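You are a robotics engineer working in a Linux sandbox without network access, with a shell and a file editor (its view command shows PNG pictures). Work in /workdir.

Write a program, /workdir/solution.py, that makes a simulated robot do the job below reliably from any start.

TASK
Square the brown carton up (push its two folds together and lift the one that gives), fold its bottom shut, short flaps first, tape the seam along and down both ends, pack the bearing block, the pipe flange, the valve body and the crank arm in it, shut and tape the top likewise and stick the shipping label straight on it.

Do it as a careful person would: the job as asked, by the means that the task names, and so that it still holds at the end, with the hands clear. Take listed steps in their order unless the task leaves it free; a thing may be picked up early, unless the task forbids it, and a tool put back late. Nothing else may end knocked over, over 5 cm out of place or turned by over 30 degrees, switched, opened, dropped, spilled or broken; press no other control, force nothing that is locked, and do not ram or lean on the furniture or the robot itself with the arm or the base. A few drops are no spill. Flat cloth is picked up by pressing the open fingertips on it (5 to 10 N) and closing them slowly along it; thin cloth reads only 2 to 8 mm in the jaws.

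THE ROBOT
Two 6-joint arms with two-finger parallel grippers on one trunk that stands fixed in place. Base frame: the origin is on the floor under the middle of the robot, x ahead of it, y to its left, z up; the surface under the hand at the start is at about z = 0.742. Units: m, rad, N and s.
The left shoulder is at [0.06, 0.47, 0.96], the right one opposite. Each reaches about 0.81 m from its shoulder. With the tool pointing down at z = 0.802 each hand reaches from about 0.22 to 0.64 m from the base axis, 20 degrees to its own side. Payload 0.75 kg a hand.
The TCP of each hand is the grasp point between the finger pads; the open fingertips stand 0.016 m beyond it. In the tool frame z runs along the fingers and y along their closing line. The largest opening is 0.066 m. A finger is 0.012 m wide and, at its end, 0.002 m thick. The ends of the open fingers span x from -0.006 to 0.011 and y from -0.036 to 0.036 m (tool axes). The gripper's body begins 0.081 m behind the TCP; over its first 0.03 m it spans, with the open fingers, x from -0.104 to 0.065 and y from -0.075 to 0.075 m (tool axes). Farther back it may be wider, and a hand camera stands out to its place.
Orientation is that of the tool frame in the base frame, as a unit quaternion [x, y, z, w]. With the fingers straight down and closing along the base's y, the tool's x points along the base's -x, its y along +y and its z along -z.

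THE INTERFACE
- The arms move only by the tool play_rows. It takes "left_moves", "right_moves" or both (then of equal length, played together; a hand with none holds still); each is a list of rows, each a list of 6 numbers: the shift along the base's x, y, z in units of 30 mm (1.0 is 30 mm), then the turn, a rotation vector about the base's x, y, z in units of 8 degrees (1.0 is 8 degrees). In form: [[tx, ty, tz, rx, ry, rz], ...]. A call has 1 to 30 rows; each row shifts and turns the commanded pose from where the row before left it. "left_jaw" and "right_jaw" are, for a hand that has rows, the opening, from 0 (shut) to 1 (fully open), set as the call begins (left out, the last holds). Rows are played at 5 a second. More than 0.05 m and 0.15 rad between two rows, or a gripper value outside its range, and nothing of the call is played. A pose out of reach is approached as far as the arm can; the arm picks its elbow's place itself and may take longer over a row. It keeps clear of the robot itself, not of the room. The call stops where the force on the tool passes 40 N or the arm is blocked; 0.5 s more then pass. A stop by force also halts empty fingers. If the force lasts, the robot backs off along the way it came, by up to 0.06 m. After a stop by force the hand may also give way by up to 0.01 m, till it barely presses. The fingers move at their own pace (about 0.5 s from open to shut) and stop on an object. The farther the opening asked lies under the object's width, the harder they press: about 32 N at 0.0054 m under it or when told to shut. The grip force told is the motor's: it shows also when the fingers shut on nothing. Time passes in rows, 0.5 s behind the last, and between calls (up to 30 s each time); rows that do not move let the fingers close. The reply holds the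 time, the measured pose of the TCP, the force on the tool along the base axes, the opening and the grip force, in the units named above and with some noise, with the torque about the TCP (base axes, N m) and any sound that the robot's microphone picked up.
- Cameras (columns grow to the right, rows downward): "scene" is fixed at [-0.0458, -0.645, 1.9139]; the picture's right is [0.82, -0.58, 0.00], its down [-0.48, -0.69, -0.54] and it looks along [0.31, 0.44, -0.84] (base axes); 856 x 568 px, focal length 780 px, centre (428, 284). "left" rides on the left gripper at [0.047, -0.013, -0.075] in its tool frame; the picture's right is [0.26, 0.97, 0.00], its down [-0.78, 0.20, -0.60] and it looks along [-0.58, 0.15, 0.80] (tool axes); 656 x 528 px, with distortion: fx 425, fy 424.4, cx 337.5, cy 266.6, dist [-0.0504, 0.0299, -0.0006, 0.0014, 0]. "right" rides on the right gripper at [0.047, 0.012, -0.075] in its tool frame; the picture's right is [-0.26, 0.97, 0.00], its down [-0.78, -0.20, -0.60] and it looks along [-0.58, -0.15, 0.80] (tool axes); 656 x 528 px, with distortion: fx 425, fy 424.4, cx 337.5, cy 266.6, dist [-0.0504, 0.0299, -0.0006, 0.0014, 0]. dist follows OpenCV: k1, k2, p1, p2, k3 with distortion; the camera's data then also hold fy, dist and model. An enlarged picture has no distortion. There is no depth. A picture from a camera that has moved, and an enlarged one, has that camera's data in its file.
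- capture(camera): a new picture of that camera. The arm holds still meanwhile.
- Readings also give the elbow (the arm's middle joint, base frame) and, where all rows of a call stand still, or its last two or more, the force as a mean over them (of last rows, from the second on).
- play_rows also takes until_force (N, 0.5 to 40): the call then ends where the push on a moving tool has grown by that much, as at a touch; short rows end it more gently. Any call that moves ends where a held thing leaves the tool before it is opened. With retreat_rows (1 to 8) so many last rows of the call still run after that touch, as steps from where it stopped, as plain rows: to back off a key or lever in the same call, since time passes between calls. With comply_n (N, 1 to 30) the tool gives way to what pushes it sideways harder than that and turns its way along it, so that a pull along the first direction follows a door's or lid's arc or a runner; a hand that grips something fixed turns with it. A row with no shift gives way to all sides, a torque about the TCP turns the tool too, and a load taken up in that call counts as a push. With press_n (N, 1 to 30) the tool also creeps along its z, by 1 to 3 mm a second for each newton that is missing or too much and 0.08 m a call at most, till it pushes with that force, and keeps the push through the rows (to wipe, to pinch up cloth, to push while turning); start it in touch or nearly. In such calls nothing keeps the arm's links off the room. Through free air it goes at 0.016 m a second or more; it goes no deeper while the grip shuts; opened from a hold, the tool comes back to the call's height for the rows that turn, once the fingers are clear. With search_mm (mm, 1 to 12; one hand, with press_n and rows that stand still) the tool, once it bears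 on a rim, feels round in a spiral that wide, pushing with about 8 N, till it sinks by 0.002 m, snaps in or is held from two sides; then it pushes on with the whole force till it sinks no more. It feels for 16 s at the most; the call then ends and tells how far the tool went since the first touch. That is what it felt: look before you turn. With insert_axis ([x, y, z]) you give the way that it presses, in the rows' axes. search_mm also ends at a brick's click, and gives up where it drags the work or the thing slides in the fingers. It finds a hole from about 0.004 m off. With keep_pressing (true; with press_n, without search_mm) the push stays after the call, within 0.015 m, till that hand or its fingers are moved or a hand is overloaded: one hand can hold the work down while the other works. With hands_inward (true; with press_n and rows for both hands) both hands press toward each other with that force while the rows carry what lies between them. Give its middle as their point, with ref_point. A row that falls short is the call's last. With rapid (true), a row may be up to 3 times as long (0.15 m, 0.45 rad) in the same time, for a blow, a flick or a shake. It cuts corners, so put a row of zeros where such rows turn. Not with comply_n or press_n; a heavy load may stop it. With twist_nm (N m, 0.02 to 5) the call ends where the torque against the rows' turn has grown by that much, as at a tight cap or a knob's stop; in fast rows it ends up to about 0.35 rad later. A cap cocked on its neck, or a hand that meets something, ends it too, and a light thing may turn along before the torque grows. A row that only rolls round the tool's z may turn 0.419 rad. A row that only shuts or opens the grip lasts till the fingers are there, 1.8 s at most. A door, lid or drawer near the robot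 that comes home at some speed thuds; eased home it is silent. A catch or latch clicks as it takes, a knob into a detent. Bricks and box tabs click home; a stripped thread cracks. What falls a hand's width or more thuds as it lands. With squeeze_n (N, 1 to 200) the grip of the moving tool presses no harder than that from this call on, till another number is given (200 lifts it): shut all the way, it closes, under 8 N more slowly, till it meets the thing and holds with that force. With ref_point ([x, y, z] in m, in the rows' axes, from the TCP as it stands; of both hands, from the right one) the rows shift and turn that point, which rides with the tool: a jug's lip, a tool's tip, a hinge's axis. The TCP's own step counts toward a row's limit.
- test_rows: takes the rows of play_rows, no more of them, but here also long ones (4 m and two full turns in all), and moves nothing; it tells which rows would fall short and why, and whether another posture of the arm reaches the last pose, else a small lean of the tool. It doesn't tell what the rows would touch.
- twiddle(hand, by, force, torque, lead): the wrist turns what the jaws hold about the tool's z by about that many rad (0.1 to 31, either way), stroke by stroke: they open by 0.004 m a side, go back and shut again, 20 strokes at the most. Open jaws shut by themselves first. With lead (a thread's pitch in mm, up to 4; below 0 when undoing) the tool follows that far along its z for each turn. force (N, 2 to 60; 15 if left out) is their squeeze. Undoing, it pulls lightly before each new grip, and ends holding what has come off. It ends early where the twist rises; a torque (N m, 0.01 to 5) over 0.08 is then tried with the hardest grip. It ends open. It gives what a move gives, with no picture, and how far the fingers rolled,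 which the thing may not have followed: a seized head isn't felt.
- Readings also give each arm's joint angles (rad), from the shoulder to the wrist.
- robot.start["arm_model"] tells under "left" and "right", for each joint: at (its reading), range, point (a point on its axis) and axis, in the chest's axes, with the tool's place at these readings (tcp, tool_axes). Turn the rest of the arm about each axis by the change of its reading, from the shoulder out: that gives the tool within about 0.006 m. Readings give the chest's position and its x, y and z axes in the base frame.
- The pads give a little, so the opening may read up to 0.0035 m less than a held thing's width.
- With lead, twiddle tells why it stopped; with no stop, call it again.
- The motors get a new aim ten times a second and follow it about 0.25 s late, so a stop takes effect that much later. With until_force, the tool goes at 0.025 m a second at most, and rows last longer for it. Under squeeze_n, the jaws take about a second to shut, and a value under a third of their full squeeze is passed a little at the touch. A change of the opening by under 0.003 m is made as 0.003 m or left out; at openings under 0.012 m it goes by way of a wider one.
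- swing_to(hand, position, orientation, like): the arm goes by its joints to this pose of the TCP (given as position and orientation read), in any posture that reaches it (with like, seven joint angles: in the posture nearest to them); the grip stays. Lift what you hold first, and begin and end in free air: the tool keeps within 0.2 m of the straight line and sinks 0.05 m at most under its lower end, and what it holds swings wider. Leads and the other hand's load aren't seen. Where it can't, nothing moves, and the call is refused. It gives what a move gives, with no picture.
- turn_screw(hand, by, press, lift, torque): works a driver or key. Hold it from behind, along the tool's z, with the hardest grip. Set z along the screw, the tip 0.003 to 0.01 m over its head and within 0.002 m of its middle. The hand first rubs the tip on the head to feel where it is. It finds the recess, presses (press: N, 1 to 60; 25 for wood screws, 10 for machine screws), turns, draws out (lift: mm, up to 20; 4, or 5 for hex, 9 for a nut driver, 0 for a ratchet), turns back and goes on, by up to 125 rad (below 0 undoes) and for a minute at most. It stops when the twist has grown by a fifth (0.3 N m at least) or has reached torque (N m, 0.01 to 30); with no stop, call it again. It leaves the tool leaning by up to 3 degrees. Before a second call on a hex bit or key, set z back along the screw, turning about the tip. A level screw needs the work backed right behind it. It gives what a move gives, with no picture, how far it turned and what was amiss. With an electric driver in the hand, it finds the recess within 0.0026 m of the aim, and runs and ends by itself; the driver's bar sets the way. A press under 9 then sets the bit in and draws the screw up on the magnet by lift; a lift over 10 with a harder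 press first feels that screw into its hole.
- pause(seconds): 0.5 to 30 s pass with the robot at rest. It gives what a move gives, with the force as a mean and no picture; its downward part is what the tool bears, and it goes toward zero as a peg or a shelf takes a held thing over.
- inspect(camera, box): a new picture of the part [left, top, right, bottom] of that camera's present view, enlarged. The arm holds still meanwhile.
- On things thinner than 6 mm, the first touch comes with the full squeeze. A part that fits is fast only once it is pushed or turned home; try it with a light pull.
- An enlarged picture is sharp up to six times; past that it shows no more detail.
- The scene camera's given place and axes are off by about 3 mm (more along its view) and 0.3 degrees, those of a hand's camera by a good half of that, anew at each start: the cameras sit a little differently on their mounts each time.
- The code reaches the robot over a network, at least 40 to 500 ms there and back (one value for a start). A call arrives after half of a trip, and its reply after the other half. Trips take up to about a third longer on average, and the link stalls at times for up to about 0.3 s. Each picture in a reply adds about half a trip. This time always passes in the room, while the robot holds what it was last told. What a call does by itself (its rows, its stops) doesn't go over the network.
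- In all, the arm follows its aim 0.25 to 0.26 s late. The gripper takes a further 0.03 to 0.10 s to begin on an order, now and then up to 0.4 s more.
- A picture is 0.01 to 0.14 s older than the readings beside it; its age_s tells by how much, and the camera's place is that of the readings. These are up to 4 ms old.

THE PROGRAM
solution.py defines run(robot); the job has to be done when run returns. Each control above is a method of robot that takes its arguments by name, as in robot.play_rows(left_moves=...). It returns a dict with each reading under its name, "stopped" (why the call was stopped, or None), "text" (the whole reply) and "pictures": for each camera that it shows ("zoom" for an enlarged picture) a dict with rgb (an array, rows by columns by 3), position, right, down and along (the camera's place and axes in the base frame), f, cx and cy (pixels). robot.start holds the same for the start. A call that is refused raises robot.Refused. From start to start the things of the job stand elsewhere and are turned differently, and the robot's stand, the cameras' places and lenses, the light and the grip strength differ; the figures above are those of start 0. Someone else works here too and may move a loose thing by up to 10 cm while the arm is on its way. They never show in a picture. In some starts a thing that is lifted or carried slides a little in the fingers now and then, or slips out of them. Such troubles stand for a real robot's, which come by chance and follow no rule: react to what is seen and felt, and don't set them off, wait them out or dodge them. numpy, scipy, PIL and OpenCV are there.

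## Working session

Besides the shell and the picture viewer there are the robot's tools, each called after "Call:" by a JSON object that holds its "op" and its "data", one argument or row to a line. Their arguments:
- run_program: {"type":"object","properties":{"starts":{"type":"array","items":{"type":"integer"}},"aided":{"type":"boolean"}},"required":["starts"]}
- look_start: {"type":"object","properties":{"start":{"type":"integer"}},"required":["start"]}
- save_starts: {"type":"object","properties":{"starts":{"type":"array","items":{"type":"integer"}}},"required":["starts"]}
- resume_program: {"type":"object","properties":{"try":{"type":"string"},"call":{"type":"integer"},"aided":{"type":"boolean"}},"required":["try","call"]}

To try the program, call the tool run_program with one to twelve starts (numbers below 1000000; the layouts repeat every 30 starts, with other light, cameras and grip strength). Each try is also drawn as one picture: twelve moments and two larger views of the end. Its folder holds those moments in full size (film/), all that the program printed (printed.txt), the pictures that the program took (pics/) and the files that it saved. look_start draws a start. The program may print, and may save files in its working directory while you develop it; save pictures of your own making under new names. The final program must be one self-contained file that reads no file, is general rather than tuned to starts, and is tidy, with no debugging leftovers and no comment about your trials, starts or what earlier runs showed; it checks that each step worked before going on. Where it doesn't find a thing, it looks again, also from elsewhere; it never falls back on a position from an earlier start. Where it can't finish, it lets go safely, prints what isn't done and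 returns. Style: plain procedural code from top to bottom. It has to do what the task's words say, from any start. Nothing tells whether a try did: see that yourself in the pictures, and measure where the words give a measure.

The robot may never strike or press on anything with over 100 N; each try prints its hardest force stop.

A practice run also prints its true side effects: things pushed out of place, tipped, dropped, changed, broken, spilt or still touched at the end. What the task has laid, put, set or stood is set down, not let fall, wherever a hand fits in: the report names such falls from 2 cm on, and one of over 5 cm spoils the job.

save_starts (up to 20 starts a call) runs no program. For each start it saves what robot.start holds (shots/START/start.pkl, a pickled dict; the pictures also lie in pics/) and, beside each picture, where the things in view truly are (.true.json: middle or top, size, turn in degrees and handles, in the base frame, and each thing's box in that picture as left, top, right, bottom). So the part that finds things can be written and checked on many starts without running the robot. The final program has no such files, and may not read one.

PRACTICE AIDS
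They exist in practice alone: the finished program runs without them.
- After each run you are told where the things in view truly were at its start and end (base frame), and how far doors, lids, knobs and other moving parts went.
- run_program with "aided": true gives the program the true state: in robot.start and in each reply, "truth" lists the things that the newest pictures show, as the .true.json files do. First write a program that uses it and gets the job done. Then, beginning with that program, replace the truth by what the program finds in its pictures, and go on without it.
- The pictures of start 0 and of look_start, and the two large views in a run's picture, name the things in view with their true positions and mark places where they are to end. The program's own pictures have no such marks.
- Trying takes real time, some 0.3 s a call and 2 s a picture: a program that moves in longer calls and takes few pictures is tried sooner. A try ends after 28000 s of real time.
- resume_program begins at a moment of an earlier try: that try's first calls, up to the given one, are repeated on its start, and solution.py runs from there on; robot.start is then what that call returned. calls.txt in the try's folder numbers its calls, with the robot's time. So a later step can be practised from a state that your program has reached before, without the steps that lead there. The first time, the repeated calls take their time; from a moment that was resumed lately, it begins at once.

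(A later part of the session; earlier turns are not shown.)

```bash
cd /workdir; cat src/geom.py src/motion.py
```

```text
import numpy as np
import cv2
from scipy.spatial.transform import Rotation

HANDS = ("left", "right")
SIDE = {"left": 1.0, "right": -1.0}
EX, EY, EZ = np.eye(3)
DEG = np.pi / 180
TABLE_Z = 0.740
MAT_Z = 0.742


def vec(*a):
    return np.array(a, float)


def unit(v):
    return np.asarray(v, float) / max(np.linalg.norm(v), 1e-12)


def rot(v):
    return cv2.Rodrigues(np.asarray(v, float).reshape(3, 1))[0]


def rotvec(R):
    return Rotation.from_matrix(R).as_rotvec()


def wrap(a):
    return (a + np.pi) % (2 * np.pi) - np.pi


def pose(p=(0, 0, 0), R=None):
    T = np.eye(4)
    T[:3, 3] = p
    if R is not None:
        T[:3, :3] = R
    return T


def inv(T):
    return pose(-T[:3, :3].T @ T[:3, 3], T[:3, :3].T)


def at(T, p):
    return np.asarray(p, float) @ T[:3, :3].T + T[:3, 3]


def shifted(T, d):
    return pose(T[:3, 3] + d, T[:3, :3])


def turned(T, v, about):
    R = rot(v)
    return pose(about + R @ (T[:3, 3] - about), R @ T[:3, :3])


def blend(A, B, s):
    return pose(A[:3, 3] + s * (B[:3, 3] - A[:3, 3]), rot(s * rotvec(B[:3, :3] @ A[:3, :3].T)) @ A[:3, :3])


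def gap(A, B):
    return np.linalg.norm(A[:3, 3] - B[:3, 3]), np.linalg.norm(rotvec(B[:3, :3] @ A[:3, :3].T))


def axes(z, y):
    """Tool axes with the fingers along z and their closing line as near to y as can be."""
    z = unit(z)
    x = unit(np.cross(y, z))
    return np.column_stack([x, np.cross(z, x), z])


# ---------------------------------------------------------------- arm model

UPPER_ARM, FOREARM, HAND_LENGTH, ELBOW_OFFSET = 0.3058, 0.300, 0.1997, 0.1959
JOINT_LOW = vec(-3.054, -1.815, 0.035, -3.054, -1.833, -3.054)
JOINT_HIGH = vec(3.054, 1.222, 3.107, 3.054, 2.199, 3.054)


def shoulder(hand):
    return vec(0.06, 0.47 * SIDE[hand], 0.96)


def ry(a):
    c, s = np.cos(a), np.sin(a)
    return np.array([[c, 0, s], [0, 1, 0], [-s, 0, c]])


def rz(a):
    c, s = np.cos(a), np.sin(a)
    return np.array([[c, -s, 0], [s, c, 0], [0, 0, 1]])


def arm_chain(hand, q):
    """Tool pose, and a point and the axis of each joint, for six joint angles."""
    s = -SIDE[hand]
    R0 = rz(s * q[0])
    base = shoulder(hand)
    elbow = base + R0 @ ry(q[1] + ELBOW_OFFSET)[:, 2] * UPPER_ARM
    R2 = R0 @ ry(q[1] + q[2])
    wrist = elbow + R2[:, 2] * FOREARM
    R3 = R2 @ rz(s * q[3])
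    R5 = R3 @ ry(q[4]) @ rz(s * q[5])
    points = np.array([base, base, elbow, wrist, wrist, wrist])
    dirs = np.array([s * EZ, R0[:, 1], R0[:, 1], s * R2[:, 2], R3[:, 1], s * R5[:, 2]])
    return pose(wrist + R5[:, 2] * HAND_LENGTH, R5), points, dirs


def arm_solutions(hand, T):
    """The elbow-up joint angles for a tool pose, wrist bent down first; none where it is out of reach."""
    s = -SIDE[hand]
    w = T[:3, 3] - T[:3, 2] * HAND_LENGTH - shoulder(hand)
    r, d = np.hypot(w[0], w[1]), np.linalg.norm(w)
    if d >= UPPER_ARM + FOREARM or d < 0.05:
        return []
    bend = np.arccos((d * d - UPPER_ARM ** 2 - FOREARM ** 2) / (2 * UPPER_ARM * FOREARM))
    upper = np.arctan2(r, w[2]) - np.arctan2(FOREARM * np.sin(bend), UPPER_ARM + FOREARM * np.cos(bend))
    yaw = np.arctan2(w[1], w[0])
    M = (rz(yaw) @ ry(upper + bend)).T @ T[:3, :3]
    a, b, c = np.arctan2(M[1, 2], M[0, 2]), np.arccos(np.clip(M[2, 2], -1, 1)), np.arctan2(M[2, 1], -M[2, 0])
    first = [s * yaw, upper - ELBOW_OFFSET, bend + ELBOW_OFFSET]
    return [vec(*first, s * a, b, s * c)]


def reach(hand, T):
    return np.linalg.norm(T[:3, 3] - T[:3, 2] * HAND_LENGTH - shoulder(hand))
from vision import *

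# ---------------------------------------------------------------- moving

JAW = 0.066
TIP = vec(0.004, 0, 0.016)
STIFFNESS = vec(48, 200, 200, 70, 37, 10)
HAND_HULL = np.vstack([block((-0.002, -0.036, 0.016), (0.010, 0.036, 0.016))[::2], block((-0.040, -0.076, -0.110), (0.035, 0.076, -0.075)),
                       block((-0.110, -0.030, -0.135), (0.065, 0.030, -0.075))])
STICKING = vec(0.25, 0.70, 0.42, 0.15, 0.05, 0.22) * DEG


class Trouble(Exception):
    """A step that can't be finished."""


def note(*a):
    pass


def begin(robot):
    S = {"robot": robot, "reply": robot.start, "errors": np.zeros(len(ERRORS_SPREAD)), "errors cov": np.diag(ERRORS_SPREAD ** 2),
         "order": {}, "aim": {}, "joints": {}, "heading": {}, "push": {}, "pushing": {}, "bias": {hand: np.zeros(6) for hand in HANDS}}
    for hand in HANDS:
        resume_from_here(S, hand)
    return S


def read_pose(S, hand):
    reply = S["reply"]
    return pose(reply[hand + "_position"], Rotation.from_quat(reply[hand + "_orientation"]).as_matrix())


def offsets(S, hand):
    return S["errors"][ERRORS_AT[hand]:ERRORS_AT[hand] + 6]


def tool(S, hand):
    """Where the tool truly is."""
    q = read_joints(S["reply"], hand)
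    return arm_chain(hand, q + offsets(S, hand))[0] @ inv(arm_chain(hand, q)[0]) @ read_pose(S, hand)


def tip(S, hand):
    return at(tool(S, hand), TIP)


def tip_pose(p, R):
    return pose(p - R @ TIP, R)


def width(S, hand):
    return S["reply"][hand + "_grip_width"]


def resume_from_here(S, hand):
    S["order"][hand] = read_pose(S, hand)
    S["aim"][hand] = tool(S, hand)
    S["joints"][hand] = read_joints(S["reply"], hand) + offsets(S, hand)
    S["heading"][hand], S["bias"][hand] = np.zeros(6), np.zeros(6)
    S["push"][hand] = S["pushing"][hand] = np.zeros(3)


def joints_for(hand, T, near):
    found = [near + wrap(q - near) for q in arm_solutions(hand, T)]
    return min(found, key=lambda q: np.abs(q - near)[3:].sum()) if found else near


def ease(hand, poses):
    """How well inside its reach and its joints' ranges the arm can keep along the poses (1 is well), and its first joint angles."""
    margin = min(1.0, (0.602 - max(reach(hand, T) for T in poses)) / 0.05)
    best = (min(margin, 0.0) - 9, None)
    for first in arm_solutions(hand, poses[0]):
        qs = [first]
        for T in poses[1:]:
            qs.append(joints_for(hand, T, qs[-1]))
        qs = np.array(qs)
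        room = np.minimum(qs - JOINT_LOW, JOINT_HIGH - qs).min(0) / (vec(20, 12, 20, 35, 20, 35) * DEG)
        straight = np.abs(qs[:, 4]).min() / (25 * DEG)
        best = max(best, (min(margin, room.min(), straight) - 0.01 * np.abs(qs[:, [3, 5]]).mean(), first), key=lambda b: b[0])
    return best


def blend_push(S, hand, share):
    return S["pushing"][hand] + share * (S["push"][hand] - S["pushing"][hand])


def orders_for(S, hand, path):
    """The poses to command so that the tool truly follows the path: each joint is led by its friction."""
    q, heading, bias, orders = S["joints"][hand], S["heading"][hand], S["bias"][hand], []
    for T in path:
        q, before = joints_for(hand, T, q), q
        heading = np.clip(heading + (q - before) / (0.25 * STICKING), -1, 1)
        model, points, dirs = arm_chain(hand, q)
        push = blend_push(S, hand, (len(orders) + 1) / len(path))
        load = np.clip(np.hypot(*(points[3] - points[0])[:2]) / 0.45, 0.55, 1.05)
        led = q - offsets(S, hand) + STICKING * vec(1, load, 1, 1, 1, 1) * heading
        order = arm_chain(hand, led + np.cross(dirs, at(T, TIP) - points) @ push / STIFFNESS)[0] @ inv(model) @ T
        orders.append((pose(order[:3, 3] + bias[:3], rot(bias[3:]) @ order[:3, :3]), q, heading))
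    return orders


def follow(S, left=None, right=None, jaws=None, **options):
    """Play paths of true tool poses, one pose to a row. Returns why they were cut short, or None."""
    paths = {hand: list(path) for hand, path in zip(HANDS, (left, right)) if path is not None}
    count = max(len(path) for path in paths.values())
    paths = {hand: path + path[-1:] * (count - len(path)) for hand, path in paths.items()}
    done = 0
    while done < count:
        orders = {hand: orders_for(S, hand, path[done:done + 30]) for hand, path in paths.items()}
        rows, used = {hand: [] for hand in paths}, 0
        for k in range(min(30, count - done)):
            gaps = [gap(S["order"][hand], orders[hand][k][0]) for hand in paths]
            parts = min(30, max(1, *(int(np.ceil(max(d / 0.048, a / 0.145))) for d, a in gaps)))
            if len(rows[next(iter(paths))]) + parts > 30:
                break
            for hand in paths:
                A, (B, S["joints"][hand], S["heading"][hand]) = S["order"][hand], orders[hand][k]
                row = np.concatenate([(B[:3, 3] - A[:3, 3]) / 0.03, rotvec(B[:3, :3] @ A[:3, :3].T) / (8 * DEG)]) / parts
                rows[hand] += [row.tolist()] * parts
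                S["order"][hand], S["aim"][hand] = B, paths[hand][done + k]
            used += 1
        call = dict(options)
        for hand in paths:
            call[hand + "_moves"] = rows[hand]
            if jaws and hand in jaws and done == 0:
                call[hand + "_jaw"] = float(np.clip(jaws[hand] / JAW, 0, 1))
        S["reply"] = S["robot"].play_rows(**call)
        done += used
        S["pushing"].update({hand: S["push"][hand] for hand in paths})
        for hand in paths:
            measured = read_joints(S["reply"], hand) + offsets(S, hand)
            if np.abs(measured - S["joints"][hand]).max() > 1.0:
                note("posture differs", hand, measured / DEG, S["joints"][hand] / DEG)
                S["joints"][hand] = joints_for(hand, S["aim"][hand], measured)
        if S["reply"]["stopped"]:
            note("stopped", S["reply"]["stopped"])
            for hand in HANDS:
                resume_from_here(S, hand)
            return S["reply"]["stopped"]
    return None


def move(S, left=None, right=None, step=0.035, turn=0.14, **options):
    """Straight lines through one pose or a list of poses for each hand; lists are walked side by side."""
    goals = {hand: [g] if isinstance(g, np.ndarray) else list(g) for hand, g in zip(HANDS, (left, right)) if g is not None}
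    paths, last = {hand: [] for hand in goals}, dict(S["aim"])
    for k in range(max(len(g) for g in goals.values())):
        ahead = {hand: g[min(k, len(g) - 1)] for hand, g in goals.items()}
        count = max(1, *(int(np.ceil(max(np.divide(gap(last[hand], T), (step, turn))) - 1e-6)) for hand, T in ahead.items()))
        for hand, T in ahead.items():
            paths[hand] += [blend(last[hand], T, (i + 1) / count) for i in range(count)]
            last[hand] = T
    return follow(S, **paths, **options)


def hull(T):
    return at(T, HAND_HULL)


def hand_solids(opening):
    """The two fingers, then the rest of the hand, in the tool's frame."""
    finger = np.where(BOX_CORNERS[:, 2:] > 0, block((-0.002, 0, 0), (0.010, 0.003, 0.016)), block((-0.032, 0, -0.045), (0.028, 0.024, 0)))
    side = [finger + (0, opening / 2, 0), block((-0.032, opening / 2, -0.081), (0.028, opening / 2 + 0.028, -0.045))]
    return np.array([part * vec(1, s, 1) for part in side for s in (1, -1)] + [
        block((-0.040, -0.076, -0.111), (0.035, 0.076, -0.079)), block((0.030, -0.030, -0.095), (0.066, 0.030, -0.062)),
        block((-0.112, -0.030, -0.137), (-0.040, 0.030, -0.086)), block((-0.036, -0.036, -0.230), (0.036, 0.036, -0.111))])


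def clearance(ours, theirs):
    """The least distance between two sets of blocks, a little short if anything; negative where they overlap."""
    edges = np.vstack([(s[:, [1, 2, 4]] - s[:, :1]).reshape(-1, 3) for s in (ours, theirs)])
    edges /= np.linalg.norm(edges, axis=1, keepdims=True) * np.where(edges @ (0.9, 0.3, 0.1) < 0, -1, 1)[:, None]
    edges = edges[np.unique(np.round(edges, 1) @ (441, 21, 1), return_index=True)[1]]
    i, j = np.triu_indices(len(edges), 1)
    ways = np.vstack([edges, np.cross(edges[i], edges[j]), edges[i] + edges[j], edges[i] - edges[j]])
    ways /= np.maximum(np.linalg.norm(ways, axis=1, keepdims=True), 1e-9)
    a, b = ours @ ways.T, theirs @ ways.T
    return np.maximum(a.min(1)[:, None] - b.max(1)[None], b.min(1)[None] - a.max(1)[:, None]).max(2).min()


def best_of(options, *ratings):
    """The option whose worst rating is the best, and that rating; the cheaper ratings come first, ties go to the earlier option."""
    best = (None, -np.inf)
    for option in options:
        score = 1.0
        for rating in ratings:
            score = min(score, rating(option))
            if score <= best[1]:
                break
        else:
            best = (option, score)
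            if score >= 0.95:
                break
    return best


def free_path(S, hand, T, floor):
    """From the aim to T: the wrist goes straight, or over a hump to keep the hand above the floor, and its joints turn evenly."""
    q0, q = S["joints"][hand], arm_solutions(hand, T)[0]
    a, b = (P[:3, 3] - HAND_LENGTH * P[:3, 2] for P in (S["aim"][hand], T))
    count = int(np.ceil(max(np.linalg.norm(b - a) / 0.035 + abs(q - q0)[3:5].sum() / 0.25, abs(q - q0)[3:].sum() / 0.13, 2)))
    lowest = min(hull(S["aim"][hand])[:, 2].min(), hull(T)[:, 2].min(), floor)
    path = []
    for s in np.arange(1, count) / count:
        wrist, P = a + s * (b - a), None
        for _ in range(2):
            if P is not None:
                wrist = wrist + EZ * max(0.0, min(floor, lowest + 0.5 * min(s, 1 - s)) - hull(P)[:, 2].min())
            out = wrist - shoulder(hand)
            wrist = shoulder(hand) + unit(out) * min(np.linalg.norm(out), 0.60)
            arm = arm_solutions(hand, pose(wrist + HAND_LENGTH * EZ))[0]
            P = arm_chain(hand, np.concatenate([arm[:3], (q0 + s * (q - q0))[3:]]))[0]
        path.append(P)
    return path + [T]


def travel(S, left=None, right=None, floor=0.86, **options):
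    """Through free air to the first of the poses that each hand is to take, in the posture that suits them all."""
    paths = {}
    for hand, goal in zip(HANDS, (left, right)):
        if goal is not None:
            poses = [goal] if isinstance(goal, np.ndarray) else goal
            if not arm_solutions(hand, poses[0]):
                raise Trouble("the %s hand can't reach its work" % hand)
            paths[hand] = free_path(S, hand, poses[0], floor)
    return follow(S, **paths, **options)


def go(S, hand, goal, jaw=None, **options):
    return move(S, **{hand: goal}, jaws=None if jaw is None else {hand: jaw}, **options)


def set_jaw(S, hand, opening, rows=3, **options):
    follow(S, **{hand: [S["aim"][hand]] * rows}, jaws={hand: opening}, **options)
    return width(S, hand)


def lag(S, hand):
    """How far the tool is from its aim: shift and turn."""
    A, T = S["aim"][hand], tool(S, hand)
    return np.concatenate([A[:3, 3] - T[:3, 3], rotvec(A[:3, :3] @ T[:3, :3].T)])


def settle(S, *hands, within=0.002, tries=3):
    """In free air, take out what the soft joints leave between the aim and the tool."""
    for _ in range(tries):
        off = [hand for hand in hands if np.linalg.norm(lag(S, hand)[:3]) > within or np.linalg.norm(lag(S, hand)[3:]) > 0.03]
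        if not off:
            return
        for hand in off:
            miss = joints_for(hand, tool(S, hand), S["joints"][hand]) - S["joints"][hand]
            S["heading"][hand] = np.clip(S["heading"][hand] - miss / (0.25 * STICKING) * (np.abs(miss) > 0.12 * DEG), -1, 1)
            limit = np.repeat([0.02, 0.08], 3)
            S["bias"][hand] = np.clip(S["bias"][hand] + 0.8 * lag(S, hand), -limit, limit)
        follow(S, **{hand: [S["aim"][hand]] for hand in off})


def feel(S, hand, way, limit, step=0.002, behind=0.0035):
    """Creep along a way till the tool stays behind its aim. Returns whether it met something."""
    start, before = S["aim"][hand], lag(S, hand)[:3] @ way
    for distance in np.arange(step, limit + step / 2, step):
        if follow(S, **{hand: [shifted(start, distance * way)]}) or lag(S, hand)[:3] @ way - before > behind:
            return True
    return False


def strongest_push(S, hand, way):
    """The most that the soft joints give along a way before the arm counts as blocked."""
    model, points, dirs = arm_chain(hand, S["joints"][hand])
    J = np.cross(dirs, model[:3, 3] - points)
    return 0.056 / np.linalg.norm(J.T @ (J @ way / STIFFNESS))


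def missing_force(S, hand):
    """The further push that would bring a lagging tool to its aim."""
    model, points, dirs = arm_chain(hand, S["joints"][hand])
    J = np.cross(dirs, at(model, TIP) - points)
    return np.linalg.solve(J.T @ (J / STIFFNESS[:, None]) + 0.0015 * np.eye(3), at(S["aim"][hand], TIP) - tip(S, hand))


def bear_along(S, steps, most=6.0, step=0.008):
    """Take each hand through its (pose, expected push) steps; what it lags is made up for by pushing harder, up to a limit."""
    extra = {hand: np.zeros(3) for hand in steps}
    for k in range(len(next(iter(steps.values())))):
        for hand in steps:
            S["push"][hand] = steps[hand][k][1] + extra[hand]
        if move(S, **{hand: steps[hand][k][0] for hand in steps}, step=step):
            return False
        for hand in steps:
            note("bear", hand, k, S["push"][hand], lag(S, hand)[:3] * 1000)
            extra[hand] = extra[hand] + 0.8 * missing_force(S, hand)
            extra[hand] *= min(1.0, most / max(np.linalg.norm(extra[hand]), 1e-9))
    return True


def rest(S, seconds=0.5):
    S["reply"] = S["robot"].pause(seconds=seconds)


def look(S, camera):
    return make_view(S, camera, S["robot"].capture(camera=camera)["pictures"][camera], S["reply"])


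def look_closely(S, points):
    """An enlarged picture of the scene camera round these points."""
    picture = S["scene"]
    h, w = picture["rgb"].shape[:2]
    uv = project(picture, points)
    size = min(max(np.ptp(uv[:, 0]) / w, np.ptp(uv[:, 1]) / h, 1 / 6) * vec(w, h), vec(w, h), key=lambda s: s[0])
    corner = np.clip((uv.min(0) + uv.max(0) - size) / 2, 0, vec(w, h) - size)
    box = [int(round(v)) for v in (*corner, *(corner + size))]
    return make_view(S, "scene", S["robot"].inspect(camera="scene", box=box)["pictures"]["zoom"], S["reply"])


def leaning(tilt, towards, closing):
    """Tool axes with the fingers down, leant by tilt so that they point towards a bearing, closing along another."""
    z = vec(np.sin(tilt) * np.cos(towards), np.sin(tilt) * np.sin(towards), -np.cos(tilt))
    lean = rot(unit(np.cross(-EZ, z)) * abs(tilt))
    return lean @ axes(-EZ, vec(np.cos(closing), np.sin(closing), 0))


def parked(hand):
    return pose((0.27, 0.40 * SIDE[hand], 1.0), axes(-EZ, EY))


def peek(*a, **k):
    pass


def show_fit(*a, **k):
    pass
```

```bash
cd /workdir; cat src/carton.py src/flaps.py src/gun.py src/dev.py
```

```text
from survey import *

# ---------------------------------------------------------------- finding the carton in any stance

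FLAP_KEYS = [(wall, end) for end in (-1, 1) for wall in WALLS]
SHUT = np.pi / 2


def carton_state(stance, x, y, yaw, fold=np.pi / 2, flaps=None):
    return {"stance": stance, "place": vec(x, y, yaw), "fold": fold, "flaps": dict(flaps or {})}


def middle_frame(box):
    """Frame in the middle between the walls, with the axes of the carton's own."""
    x, y, yaw = box["place"]
    tip_, z = {"lying": (0.0, BOARD + WIDTH / 2 * np.sin(box["fold"])), "bottom up": (-np.pi / 2, HALF_LONG + FLAP),
               "upright": (-np.pi / 2, HALF_LONG + BOARD / 2)}[box["stance"]]
    return pose((x, y, MAT_Z + z), rz(yaw - np.pi / 2) @ rot(EX * tip_))


def front_frame(box):
    return middle_frame(box) @ pose(-WIDTH / 2 * vec(np.cos(box["fold"]), 0, np.sin(box["fold"])))


def box_solids(box):
    return carton_solids(front_frame(box), box["fold"], box["flaps"])


def surface_points(solids, count=5):
    """Points spread through a set of blocks."""
    share = np.random.default_rng(0).uniform(0.04, 0.96, (len(solids), count * count, 3))
    return (solids[:, :1] + np.einsum("kni,kij->knj", share, solids[:, [4, 2, 1]] - solids[:, :1])).reshape(-1, 3)


def best_place(views, name, points, centre, shifts, turns):
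    """The shift and turn about the centre that put the most of the points on the colour in all views, and that share."""
    best = (-1.0, None, None)
    for turn in turns:
        moved = ((points - centre) @ rz(turn).T + centre)[None] + shifts[:, None]
        total = 0.0
        for view in views:
            known = np.where(view["hidden"] > 0, np.float32(0.6), colour(view, name))
            total = total + sample(cv2.copyMakeBorder(known, 1, 1, 1, 1, cv2.BORDER_CONSTANT, value=0.5), project(view, moved) + 1).mean(1)
        total = total / len(views) - 0.05 * np.linalg.norm(shifts, axis=1) - 0.01 * abs(turn)
        best = max(best, (total.max(), shifts[np.argmax(total)], turn), key=lambda b: b[0])
    return best[1], best[2], best[0]


def shift_grid(span, step):
    line = np.arange(-round(span / step), round(span / step) + 1) * step
    return np.array([(x, y, 0.0) for x in line for y in line])


def fit_carton(S, box, views, loose=(), fold_spread=0.1):
    """Fit the carton's place, the angle of its walls and of the loose flaps. Returns it and the share of its outline that agrees."""
    def state(x):
        return carton_state(box["stance"], *x[:4], box["flaps"] | dict(zip(loose, x[4:])))

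    def attempt(start):
        sigma = np.concatenate([vec(0.03, 0.03, 0.15, fold_spread), np.full(len(loose), 0.3)])
        x, _, counts = fit_outlines(S, lambda x: [("card", box_solids(state(x)))], start, sigma, views, (30, 20, 12, 8, 5, 4), 8)
        return state(x), counts[:, 1].sum() / max(counts[:, 0].sum(), 60)

    start = np.concatenate([box["place"], [box["fold"]], [box["flaps"].get(key, 0.0) for key in loose]])
    found = attempt(start)
    if found[1] < 0.7:
        shift, turn, _ = best_place(views, "card", surface_points(box_solids(box), 3), middle_frame(box)[:3, 3], shift_grid(0.13, 0.013),
                                    np.arange(-40, 41, 8) * DEG)
        start[:3] += (shift[0], shift[1], turn)
        found = max(found, attempt(start), key=lambda f: f[1])
    note("carton fit", found[0]["place"][:2], found[0]["place"][2] / DEG, found[0]["fold"] / DEG, [found[0]["flaps"][k] / DEG for k in loose], found[1])
    return found


def lookout(hand, target, swing=0.0, distance=0.40):
    """A pose on the hand's own side from which its camera sees the target."""
    bearing = np.arctan2(*(target - shoulder(hand))[1::-1]) + swing
    return viewing_pose(hand, target, distance, leaning(15 * DEG, bearing, bearing + np.pi / 2))


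def find_carton(S, box, hands=HANDS, loose=(), fold_spread=0.1):
    """Look at the carton with these hands and the scene camera, from other places too if the first pictures don't settle it."""
    best = (box, 0.0)
    for swing in (0.0, 25 * DEG, -20 * DEG):
        target = middle_frame(best[0] if best[1] > 0.4 else box)[:3, 3]
        travel(S, **{hand: lookout(hand, target, SIDE[hand] * swing) for hand in hands}, floor=1.03)
        rest(S)
        views = [look(S, hand) for hand in hands] + [look_closely(S, target + block((-0.17, -0.2, -0.1), (0.17, 0.2, 0.14)))]
        best = max(best, fit_carton(S, box, views, loose, fold_spread), key=lambda f: f[1])
        show_fit(views, [("card", box_solids(best[0]))])
        if best[1] > 0.6:
            break
    if best[1] < 0.4:
        raise Trouble("the carton can't be made out")
    S["box"] = best[0]
    return best[0]


# ---------------------------------------------------------------- standing the carton on end


def roof_grip(box, along, rolled):
    """The fingers reach over the upper long flap and pinch the wall behind its crease."""
    return front_frame(box) @ wall_frames(box["fold"])["back"] @ pose((along, -HALF_LONG - 0.001, -BOARD / 2), axes(EY, -EZ if rolled else EZ))


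def standing_poses(box, goal, along, rolled):
    """The hand's way from the lying carton's roof to where the carton stands with that end up."""
    first, last = roof_grip(box, along, rolled), roof_grip(goal | {"fold": box["fold"]}, along, rolled)
    pitch, yaw = -np.pi / 2 * middle_frame(box)[:3, 0], goal["place"][2] - box["place"][2]
    poses = [shifted(first, -0.115 * first[:3, 2] + 0.10 * EZ), shifted(first, -0.115 * first[:3, 2]), first, shifted(first, 0.05 * EZ)]
    for s in np.linspace(0, 1, 9)[1:]:
        drop = (2 * HALF_LONG + FLAP) * np.sin(s * np.pi / 2) + (WIDTH + BOARD) * np.cos(s * np.pi / 2)
        p = first[:3, 3] + s * (last[:3, 3] - first[:3, 3])
        poses.append(pose((p[0], p[1], MAT_Z + drop + 0.05), rz(s * s * yaw) @ rot(s * pitch) @ first[:3, :3]))
    return poses + [last, shifted(last, 0.11 * EZ)]


def stand_on_end(S, box, goal):
    """Take the lying carton by its roof and stand it up with its near end on top. Returns whether it stayed in the hand."""
    ways = [(hand, standing_poses(box, goal | {"place": goal["place"] - (0, 0, back)}, along, rolled))
            for hand in HANDS for back in (0, np.pi) for along in (0, -0.05, 0.05) for rolled in (False, True)]
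    hand, poses = max(ways, key=lambda way: min(0.7, ease(*way)[0]))
    note("stand", hand, ease(hand, poses)[0])
    other = HANDS[1 - HANDS.index(hand)]
    travel(S, **{hand: poses, other: parked(other)}, floor=0.96, jaws={hand: 0.05})
    go(S, hand, poses[1])
    settle(S, hand)
    go(S, hand, poses[2], step=0.015)
    settle(S, hand, within=0.003)
    peek(S, "in")
    note("width", set_jaw(S, hand, 0.0, 5))
    go(S, hand, poses[3], step=0.012)
    peek(S, "up")
    go(S, hand, poses[4:8], step=0.02, turn=0.1)
    peek(S, "half")
    go(S, hand, poses[8:-2], step=0.02, turn=0.1)
    note("width", width(S, hand))
    go(S, hand, shifted(poses[-2], 0.012 * EZ), step=0.012)
    settle(S, hand)
    peek(S, "over")
    feel(S, hand, -EZ, 0.024, behind=0.002)
    note("down", lag(S, hand), tool(S, hand)[:3, 3] - poses[-2][:3, 3])
    peek(S, "down")
    set_jaw(S, hand, 0.035)
    go(S, hand, shifted(S["aim"][hand], 0.115 * EZ), step=0.02)
    peek(S, "free")


# ---------------------------------------------------------------- turning the carton over between two hands


def pad_pose(T, axis, half, line, tilt, rolled):
    """A hand with its fingertips on the face of T that looks along the axis; tilt rolls it about the line between them."""
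    first = np.cross(axis, EY)
    y = np.cos(line) * EY + np.sin(line) * first
    R = axes(-np.cos(tilt) * axis + np.sin(tilt) * np.cross(axis, y), -y if rolled else y)
    return T @ tip_pose(axis * (half + 0.0045 * abs(np.sin(tilt))), R)


def carry_frames(start, end, about):
    """The carton's way: up, round by the turn about its own axis and across, and down; with the share of the way."""
    high = MAT_Z + 0.195
    yaw = rotvec(end[:3, :3] @ (start[:3, :3] @ rot(about)).T)[2]
    a, b = vec(*start[:2, 3], high), vec(*end[:2, 3], high)
    middle = [(pose(a + min(1.0, 0.3 + 1.4 * s) * (b - a), rz(s * yaw) @ start[:3, :3] @ rot(s * about)), s) for s in np.linspace(0, 1, 13)]
    return [(start, 0.0)] + middle + [(end, 1.0)]


def plan_carry(hand, frames, axis, half):
    """The best way for a hand to keep its fingertips on its face of the carton all along."""
    best = (-np.inf, None)
    for line in np.arange(0, 180, 45) * DEG:
        for first, last in vec(*[(a, b) for a in (-45, -25, 25, 45) for b in (-45, -25, 25, 45)]) * DEG:
            for rolled in (False, True):
                poses = [pad_pose(T, axis, half, line, first + s * (last - first), rolled) for T, s in frames]
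                body = min(hull(T)[4:, 2].min() for T in poses)
                score = min(1.0, (body - (0.795 if hand == "left" else 0.780)) / 0.025) - 0.05 * abs(last - first)
                if score > best[0]:
                    score = min(score, ease(hand, poses[::2])[0] - 0.05 * abs(last - first))
                    if score > best[0]:
                        best = (score, poses, (line / DEG, first / DEG, last / DEG, rolled, body))
    note("carry", hand, best[0], best[2])
    return best[:2]


def carry_plans(box, goal, about):
    frames = carry_frames(middle_frame(box), middle_frame(goal), about)
    axis = np.abs(unit(about))
    half = (LENGTH if axis[0] else WIDTH) / 2 + BOARD
    leftward = axis * np.sign((frames[0][0][:3, :3] @ axis)[1])
    plans = {hand: plan_carry(hand, frames, SIDE[hand] * leftward, half) for hand in HANDS}
    return min(p[0] for p in plans.values()), {hand: p[1] for hand, p in plans.items()}, [T[:3, :3] @ leftward for T, _ in frames], half


def turn_over(S, plan, force=6.0):
    """Take the carton between the left hand's shut fingers and the right hand's open ones, turn it and set it down."""
    _, poses, leftward, half = plan

    def apart(k, out, up=0.0):
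        return [shifted(poses[hand][k], SIDE[hand] * out * leftward[k] + up * EZ) for hand in HANDS]

    def squeeze(k, newton):
        S["push"] = {hand: -SIDE[hand] * newton * leftward[k] for hand in HANDS}

    def held():
        note("span", np.linalg.norm(tip(S, "left") - tip(S, "right")) - 2 * half, lag(S, "left")[:3], lag(S, "right")[:3])
        return abs(np.linalg.norm(tip(S, "left") - tip(S, "right")) - 2 * half - 0.004) < 0.014

    travel(S, *([T] + poses[hand] for hand, T in zip(HANDS, apart(0, 0.05, 0.12))), floor=1.03, jaws={"left": 0.0, "right": JAW})
    move(S, *apart(0, 0.03, 0.02))
    move(S, *apart(0, 0.015), step=0.01)
    settle(S, *HANDS)
    move(S, *apart(0, 0.0), step=0.004)
    squeeze(0, force)
    follow(S, *([T] * 4 for T in apart(0, 0.0)))
    peek(S, "held")
    count, kept = len(leftward), held()
    for k in range(1, count):
        if not kept:
            break
        squeeze(k, force)
        move(S, *apart(k, 0.0, 0.012 * (k == count - 1)), step=0.015, turn=0.1)
        kept = held()
        if k in (1, 7, 13): peek(S, "turn%d" % k)
    if kept:
        move(S, *apart(k, 0.0, -0.004), step=0.003)
    squeeze(k, 0.0)
    move(S, *(shifted(S["aim"][hand], SIDE[hand] * 0.025 * leftward[k]) for hand in HANDS), step=0.005)
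    peek(S, "down")
    move(S, *(shifted(S["aim"][hand], SIDE[hand] * 0.02 * leftward[k] + (1.03 - S["aim"][hand][2, 3]) * EZ) for hand in HANDS))
    return kept
from carton import *

# ---------------------------------------------------------------- folding the upper flaps of the standing carton

LONG_FLAP = {"left": "back", "right": "front"}
CREASE_MOMENT = {"left": 0.20, "right": 0.20, "front": 0.29, "back": 0.29}
SPRING_BACK = 57 * DEG
HOLD_OPENING = 0.040


def crease(box, wall, angle=0.0):
    """Frame on an upper flap's crease: x along it, -y out to the flap's tip, z out of its inner face."""
    return front_frame(box) @ flap_frame(wall_frames(box["fold"]), wall, -1, angle)


def on_flap(box, wall, degrees, out, along=0.0, off=0.0):
    """A point by a flap's outer face."""
    return at(crease(box, wall, degrees * DEG), (along, -out, -BOARD / 2 - off))


def flap_push(box, wall, degrees, out):
    bent = np.clip((degrees * DEG - box["flaps"].get((wall, -1), 0.0)) / SPRING_BACK, 0, 1)
    return crease(box, wall, degrees * DEG)[:3, 2] * CREASE_MOMENT[wall] * bent / out


def with_flaps(box, angle, *walls):
    return box | {"flaps": box["flaps"] | {(wall, -1): angle for wall in walls}}


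def solids_without(box, *walls):
    keep = [3 * k + n for k, wall in enumerate(WALLS) for n in range(3) if n != 1 or wall not in walls]
    return box_solids(box)[keep]


def bearing_of(v):
    return np.arctan2(v[1], v[0])


def finger_turns(tilts, towards):
    """Tool axes to choose from, those that lean the given way first."""
    first = bearing_of(towards)
    return [leaning(tilt * DEG, first + aside * DEG, first + closing * DEG)
            for aside in (0, 30, -30, 60, -60, 90, -90, 120, -120, 150, -150, 180) for tilt in tilts for closing in range(0, 360, 30)]


def room_for(T, others, opening=0.0):
    return clearance(at(T, hand_solids(opening)), others)


def short_flap_steps(box, wall, R, along):
    """Poses and pushes: over the flap, down behind it, round to level and on into the carton."""
    marks = ((0, 0.115, 0, 0.028), (0, 0.060, 0, 0.024), (0, 0.060, 0, 0.006), (15, 0.060, 0, 0.004), (30, 0.060, 0, 0.003), (45, 0.058, 0.2, 0.002),
             (60, 0.055, 0.6, 0.002), (75, 0.048, 0.9, 0.001), (90, 0.036, 1, 0), (108, 0.030, 1, 0), (124, 0.032, 1, 0), (138, 0.036, 1, 0.001))
    return [(tip_pose(on_flap(box, wall, a, out, share * along, off), R), flap_push(box, wall, a, out)) for a, out, share, off in marks]


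def plan_short_flaps(box):
    plans, worst, others = {}, 1.0, solids_without(box, "left", "right")
    for hand in ("right", "left"):
        options = [short_flap_steps(box, hand, R, along) for R in finger_turns((12, 24), crease(box, hand)[:3, 2])
                   if ease(hand, [tip_pose(on_flap(box, hand, 0, 0.06, 0, 0.02), R)])[0] > 0.1 and abs(R[:, 1] @ crease(box, hand)[:3, 2]) > 0.8
                   for along in (0.0, 0.02, -0.02, 0.04, -0.04)]
        plans[hand], score = best_of(options, lambda steps: ease(hand, [T for T, _ in steps[::3] + steps[-1:]])[0] / 0.6,
                                     lambda steps: room_for(steps[-1][0], others) / 0.008, lambda steps: room_for(steps[6][0], others) / 0.008,
                                     lambda steps: 0.5 + room_for(steps[1][0], box_solids(box)) / 0.008)
        if plans[hand] is None:
            return plans, -1.0
        note("short", hand, score, plans[hand][0][0][:3, 2], plans[hand][0][0][:3, 1], at(inv(crease(box, hand)), at(plans[hand][-1][0], TIP)))
        others, worst = np.concatenate([others, at(plans[hand][-1][0], hand_solids(0.0))]), min(worst, score)
    return plans, worst


def come_to_flaps(S, plans, jaws):
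    travel(S, *([T for T, _ in plans[hand]] for hand in HANDS), floor=plans["right"][0][0][2, 3], jaws=jaws)
    move(S, *(plans[hand][1][0] for hand in HANDS), step=0.02)
    settle(S, *HANDS)
    peek(S, "start")


def fold_short_flaps(S, box):
    """Both hands fold a short flap each, and bend it far in, since it springs back."""
    plans, _ = plan_short_flaps(box)
    come_to_flaps(S, plans, {"left": 0.0, "right": 0.0})
    bear_along(S, {hand: plans[hand][2:6] for hand in HANDS})
    peek(S, "45")
    bear_along(S, {hand: plans[hand][6:9] for hand in HANDS})
    peek(S, "90")
    bear_along(S, {hand: plans[hand][9:] + plans[hand][-1:] for hand in HANDS})
    peek(S, "bent")
    rest(S, 12)
    S["push"] = {hand: np.zeros(3) for hand in HANDS}
    move(S, *([plans[hand][8][0], shifted(plans[hand][7][0], 0.09 * EZ)] for hand in HANDS), step=0.015)
    peek(S, "free")


def long_flap_steps(box, wall, R, marks, ahead=0.0):
    """Poses and pushes for marks of angle, distance from the crease, place along it and gap."""
    shift, sense = crease(box, wall)[:3, 2] * ahead, 1 if wall == "front" else -1
    return [(tip_pose(on_flap(box, wall, a, out, sense * along, off) + shift, R), flap_push(box, wall, a, out)) for a, out, along, off in marks]


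def plan_long_flaps(box):
    """The left jaws straddle their flap, so that they end with a finger on each; the right flap goes down ahead of them."""
    length, across = crease(box, "front")[:3, 0], crease(box, "back")[:3, 2]
    marks = [(0, 0.115, -0.062, 0.018), (0, 0.060, -0.062, 0.018)] + [
        (a, 0.060 - a / 45000, -0.062, 0.002 + a / 45000) for a in (0, 14, 28, 40, 40, 40, 42, 58, 74, 90)]
    options = [long_flap_steps(box, "back", axes(np.sin(tilt * DEG) * length - np.cos(tilt * DEG) * EZ, s * across), marks, HOLD_OPENING / 2)
               for tilt in (45, 37, 53, 30) for s in (1, -1)]
    left, a = best_of(options, lambda steps: ease("left", [T for T, _ in steps[::2]])[0] / 0.6)
    marks = [(0, 0.115, -0.058, 0.028), (0, 0.060, -0.058, 0.024), (0, 0.060, -0.058, 0.006), (14, 0.060, -0.058, 0.004), (28, 0.060, -0.058, 0.003),
             (40, 0.058, -0.055, 0.003), (57, 0.054, -0.042, 0.002), (74, 0.050, -0.028, 0.001)] + [(90, 0.045, -0.018, 0.0)] * 4
    options = [long_flap_steps(box, "front", R, marks) for R in finger_turns((36, 48), -across)[:120]]
    right, b = best_of(options, lambda steps: ease("right", [T for T, _ in steps[::4]])[0] / 0.6,
                       *(lambda steps, k=k: room_for(steps[k][0], at(left[k][0], hand_solids(HOLD_OPENING))) / 0.025 for k in (11, 5)),
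                       lambda steps: room_for(steps[1][0], box_solids(box)) / 0.012)
    note("long", a, b, left[0][0][:3, 2], right[0][0][:3, 2], right[0][0][:3, 1])
    return {"left": left, "right": right}, min(a, b)


def fold_long_flaps(S, box):
    """Both hands fold a long flap each; the left one stays, holding both."""
    plans, _ = plan_long_flaps(box)
    come_to_flaps(S, plans, {"left": HOLD_OPENING, "right": 0.0})
    bear_along(S, {hand: plans[hand][2:] for hand in HANDS}, most=4.0)
    peek(S, "90")
    S["push"] = {"left": -13 * EZ, "right": np.zeros(3)}
    move(S, [S["aim"]["left"]] * 3, S["aim"]["right"])
    go(S, "right", shifted(S["aim"]["right"], 0.06 * EZ - 0.04 * S["aim"]["right"][:3, 2]), step=0.015)
    peek(S, "held")
from flaps import *

# ---------------------------------------------------------------- the tape gun

# The gun's frame lies in the middle of its outline as it lies on the bench: x from the handle to the roller, z out of the hub.
GUN_Z = 0.769
ROLLER, ROLLER_RADIUS = vec(0.1415, -0.050, 0.0), 0.012
GRIP = vec(-0.050, -0.018, -0.002)


def gun_grip(tilt):
    """The tool in the gun's frame, once the gun has swung down in the jaws by this much."""
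    return pose(GRIP, ry(-tilt) @ axes(-EZ, -EY))


def gun_pose(roller, way, lean):
    """The gun with its roller at a point and rolling a way; its handle trails by the lean."""
    R = np.column_stack([-EZ, -way, np.cross(EZ, way)]) @ rz(-lean)
    return pose(roller - R @ ROLLER, R)


def gun_pickup(G):
    """The grip on the lying gun, askew as little as the wrist allows."""
    options = [G @ turned(turned(gun_grip(tilt * DEG), EX * roll * DEG, GRIP), -EZ * yaw * DEG, GRIP)
               for roll, yaw in sorted(((r, y) for r in range(-12, 13, 2) for y in range(0, 13, 2)), key=lambda a: abs(a[0]) + 1.2 * a[1]) for tilt in (0, 8, -8)]
    return best_of(options, lambda T: ease("right", [T])[0] / 0.3)
import pickle,sys,os,json
import motion
from motion import *
LOG=[None]
def fmt(x):
    if isinstance(x,np.ndarray): return np.round(x,4).tolist() if x.dtype.kind=='f' else x.tolist()
    if isinstance(x,(float,np.floating)): return round(float(x),4)
    if isinstance(x,(tuple,list)): return [fmt(y) for y in x]
    if isinstance(x,dict): return {k:fmt(y) for k,y in x.items()}
    return x
def L(*a):
    if LOG[0] is None: LOG[0]=open('log.txt','w')
    print(*[fmt(x) for x in a],file=LOG[0],flush=True)
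def hook():
    for m in list(sys.modules.values()):
        if getattr(m,'__file__','') and str(m.__file__).startswith('/workdir/src') and hasattr(m,'note'): m.note=L; m.peek=snap; m.show_fit=show_fit_
def save(S,tag):
    n=S['robot']._n-1+S.get('call0',0)
    d={k:v for k,v in S.items() if k not in('robot','views')}
    d['call0']=n
    d['scene']={k:v for k,v in d['scene'].items() if k in('rgb','T','f','c','camera','read')}
    pickle.dump(d,open(f'state_{tag}.pkl','wb')); L('== saved',tag,'call',n,'t',S['reply']['t'])
def load(robot,run,tag):
    S=pickle.load(open(f'/workdir/runs/{run}/state_{tag}.pkl','rb')); S['robot']=robot
    if 'joints' not in S:
        S['joints']={h:read_joints(S['reply'],h)+offsets(S,h) for h in HANDS};S['heading']={h:np.zeros(6) for h in HANDS}
    for k in('push','pushing'): S.setdefault(k,{h:np.zeros(3) for h in HANDS})
    return S
def truth(r):
    return {t['name'].replace('brown carton ',''):t for t in r.get('truth',[])}
def show(S,tag='',hands=HANDS):
    r=S['reply']
    for h in hands: L(tag,h,'t',r['t'],'tip',tip(S,h),'lag',(lag(S,h)[:3]*1000).round(1),(lag(S,h)[3:]/DEG).round(1),'F',r[h+'_contact_force'],'w',width(S,h))
def angles(S,tag='',r=None):
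    t=truth(r or S['reply'])
    c=t.get('brown carton',{})
    L(tag,'carton',c.get('centre'),c.get('yaw'),c.get('tilt'),' '.join(sorted(''.join(w[0] if w!='back' else 'k' for w in k.split())+'=%g'%v['now'] for k,v in t.items() if 'now' in v and (abs(v['now'])>0.9))))
def snap(S,tag,c=(0.42,0,0.8),r=0.22,cams=()):
    uv=project(S['scene'],np.array(c)+block((-r*0.7,-r,-0.06),(r*0.7,r,r*0.5)))
    h,w=S['scene']['rgb'].shape[:2]
    k=min(1,max(np.ptp(uv[:,0])/w,np.ptp(uv[:,1])/h,1/6));size=k*vec(w,h)
    co=np.clip((uv.min(0)+uv.max(0)-size)/2,0,vec(w,h)-size)
    rr=S['robot'].inspect(camera='scene',box=[int(v) for v in (*co,*(co+size))])
    S['snapn']=S.get('snapn',0)+1
    cv2.imwrite(f"s_{S['snapn']:03d}_{tag}.png",rr['pictures']['zoom']['rgb'][...,::-1])
    for cam in cams:
        cv2.imwrite(f"s_{S['snapn']:03d}_{tag}_{cam}.png",S['robot'].capture(camera=cam)['pictures'][cam]['rgb'][...,::-1])
    if 'truth' in rr: angles(S,tag,rr)
    return rr
def fold(S,tag='',cams=()):
    t=truth(snap(S,tag,cams=cams))
    return t['left wall']['now'] if 'left wall' in t else t['right wall']['now'] if 'right wall' in t else 180-t['back wall']['now']
def draw(v,groups):
    im=v['rgb'].copy()
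    im[v['hidden']>0]=im[v['hidden']>0]//2+np.array([0,0,60],'u1')
    for name,sol in groups:
        s=outline_samples(v,v['T'],sol,3)
        if len(s):
            for p in project(v,edge_points(sol.reshape(-1,3),s)): cv2.circle(im,(int(round(p[0])),int(round(p[1]))),1,(255,0,255),-1)
    return im
NF=[0]
def show_fit_(views,groups):
    NF[0]+=1
    cv2.imwrite(f'f_{NF[0]:03d}.png',np.hstack([cv2.resize(draw(v,groups),(int(v['rgb'].shape[1]*400/v['rgb'].shape[0]),400),interpolation=cv2.INTER_AREA) for v in views])[...,::-1])
```

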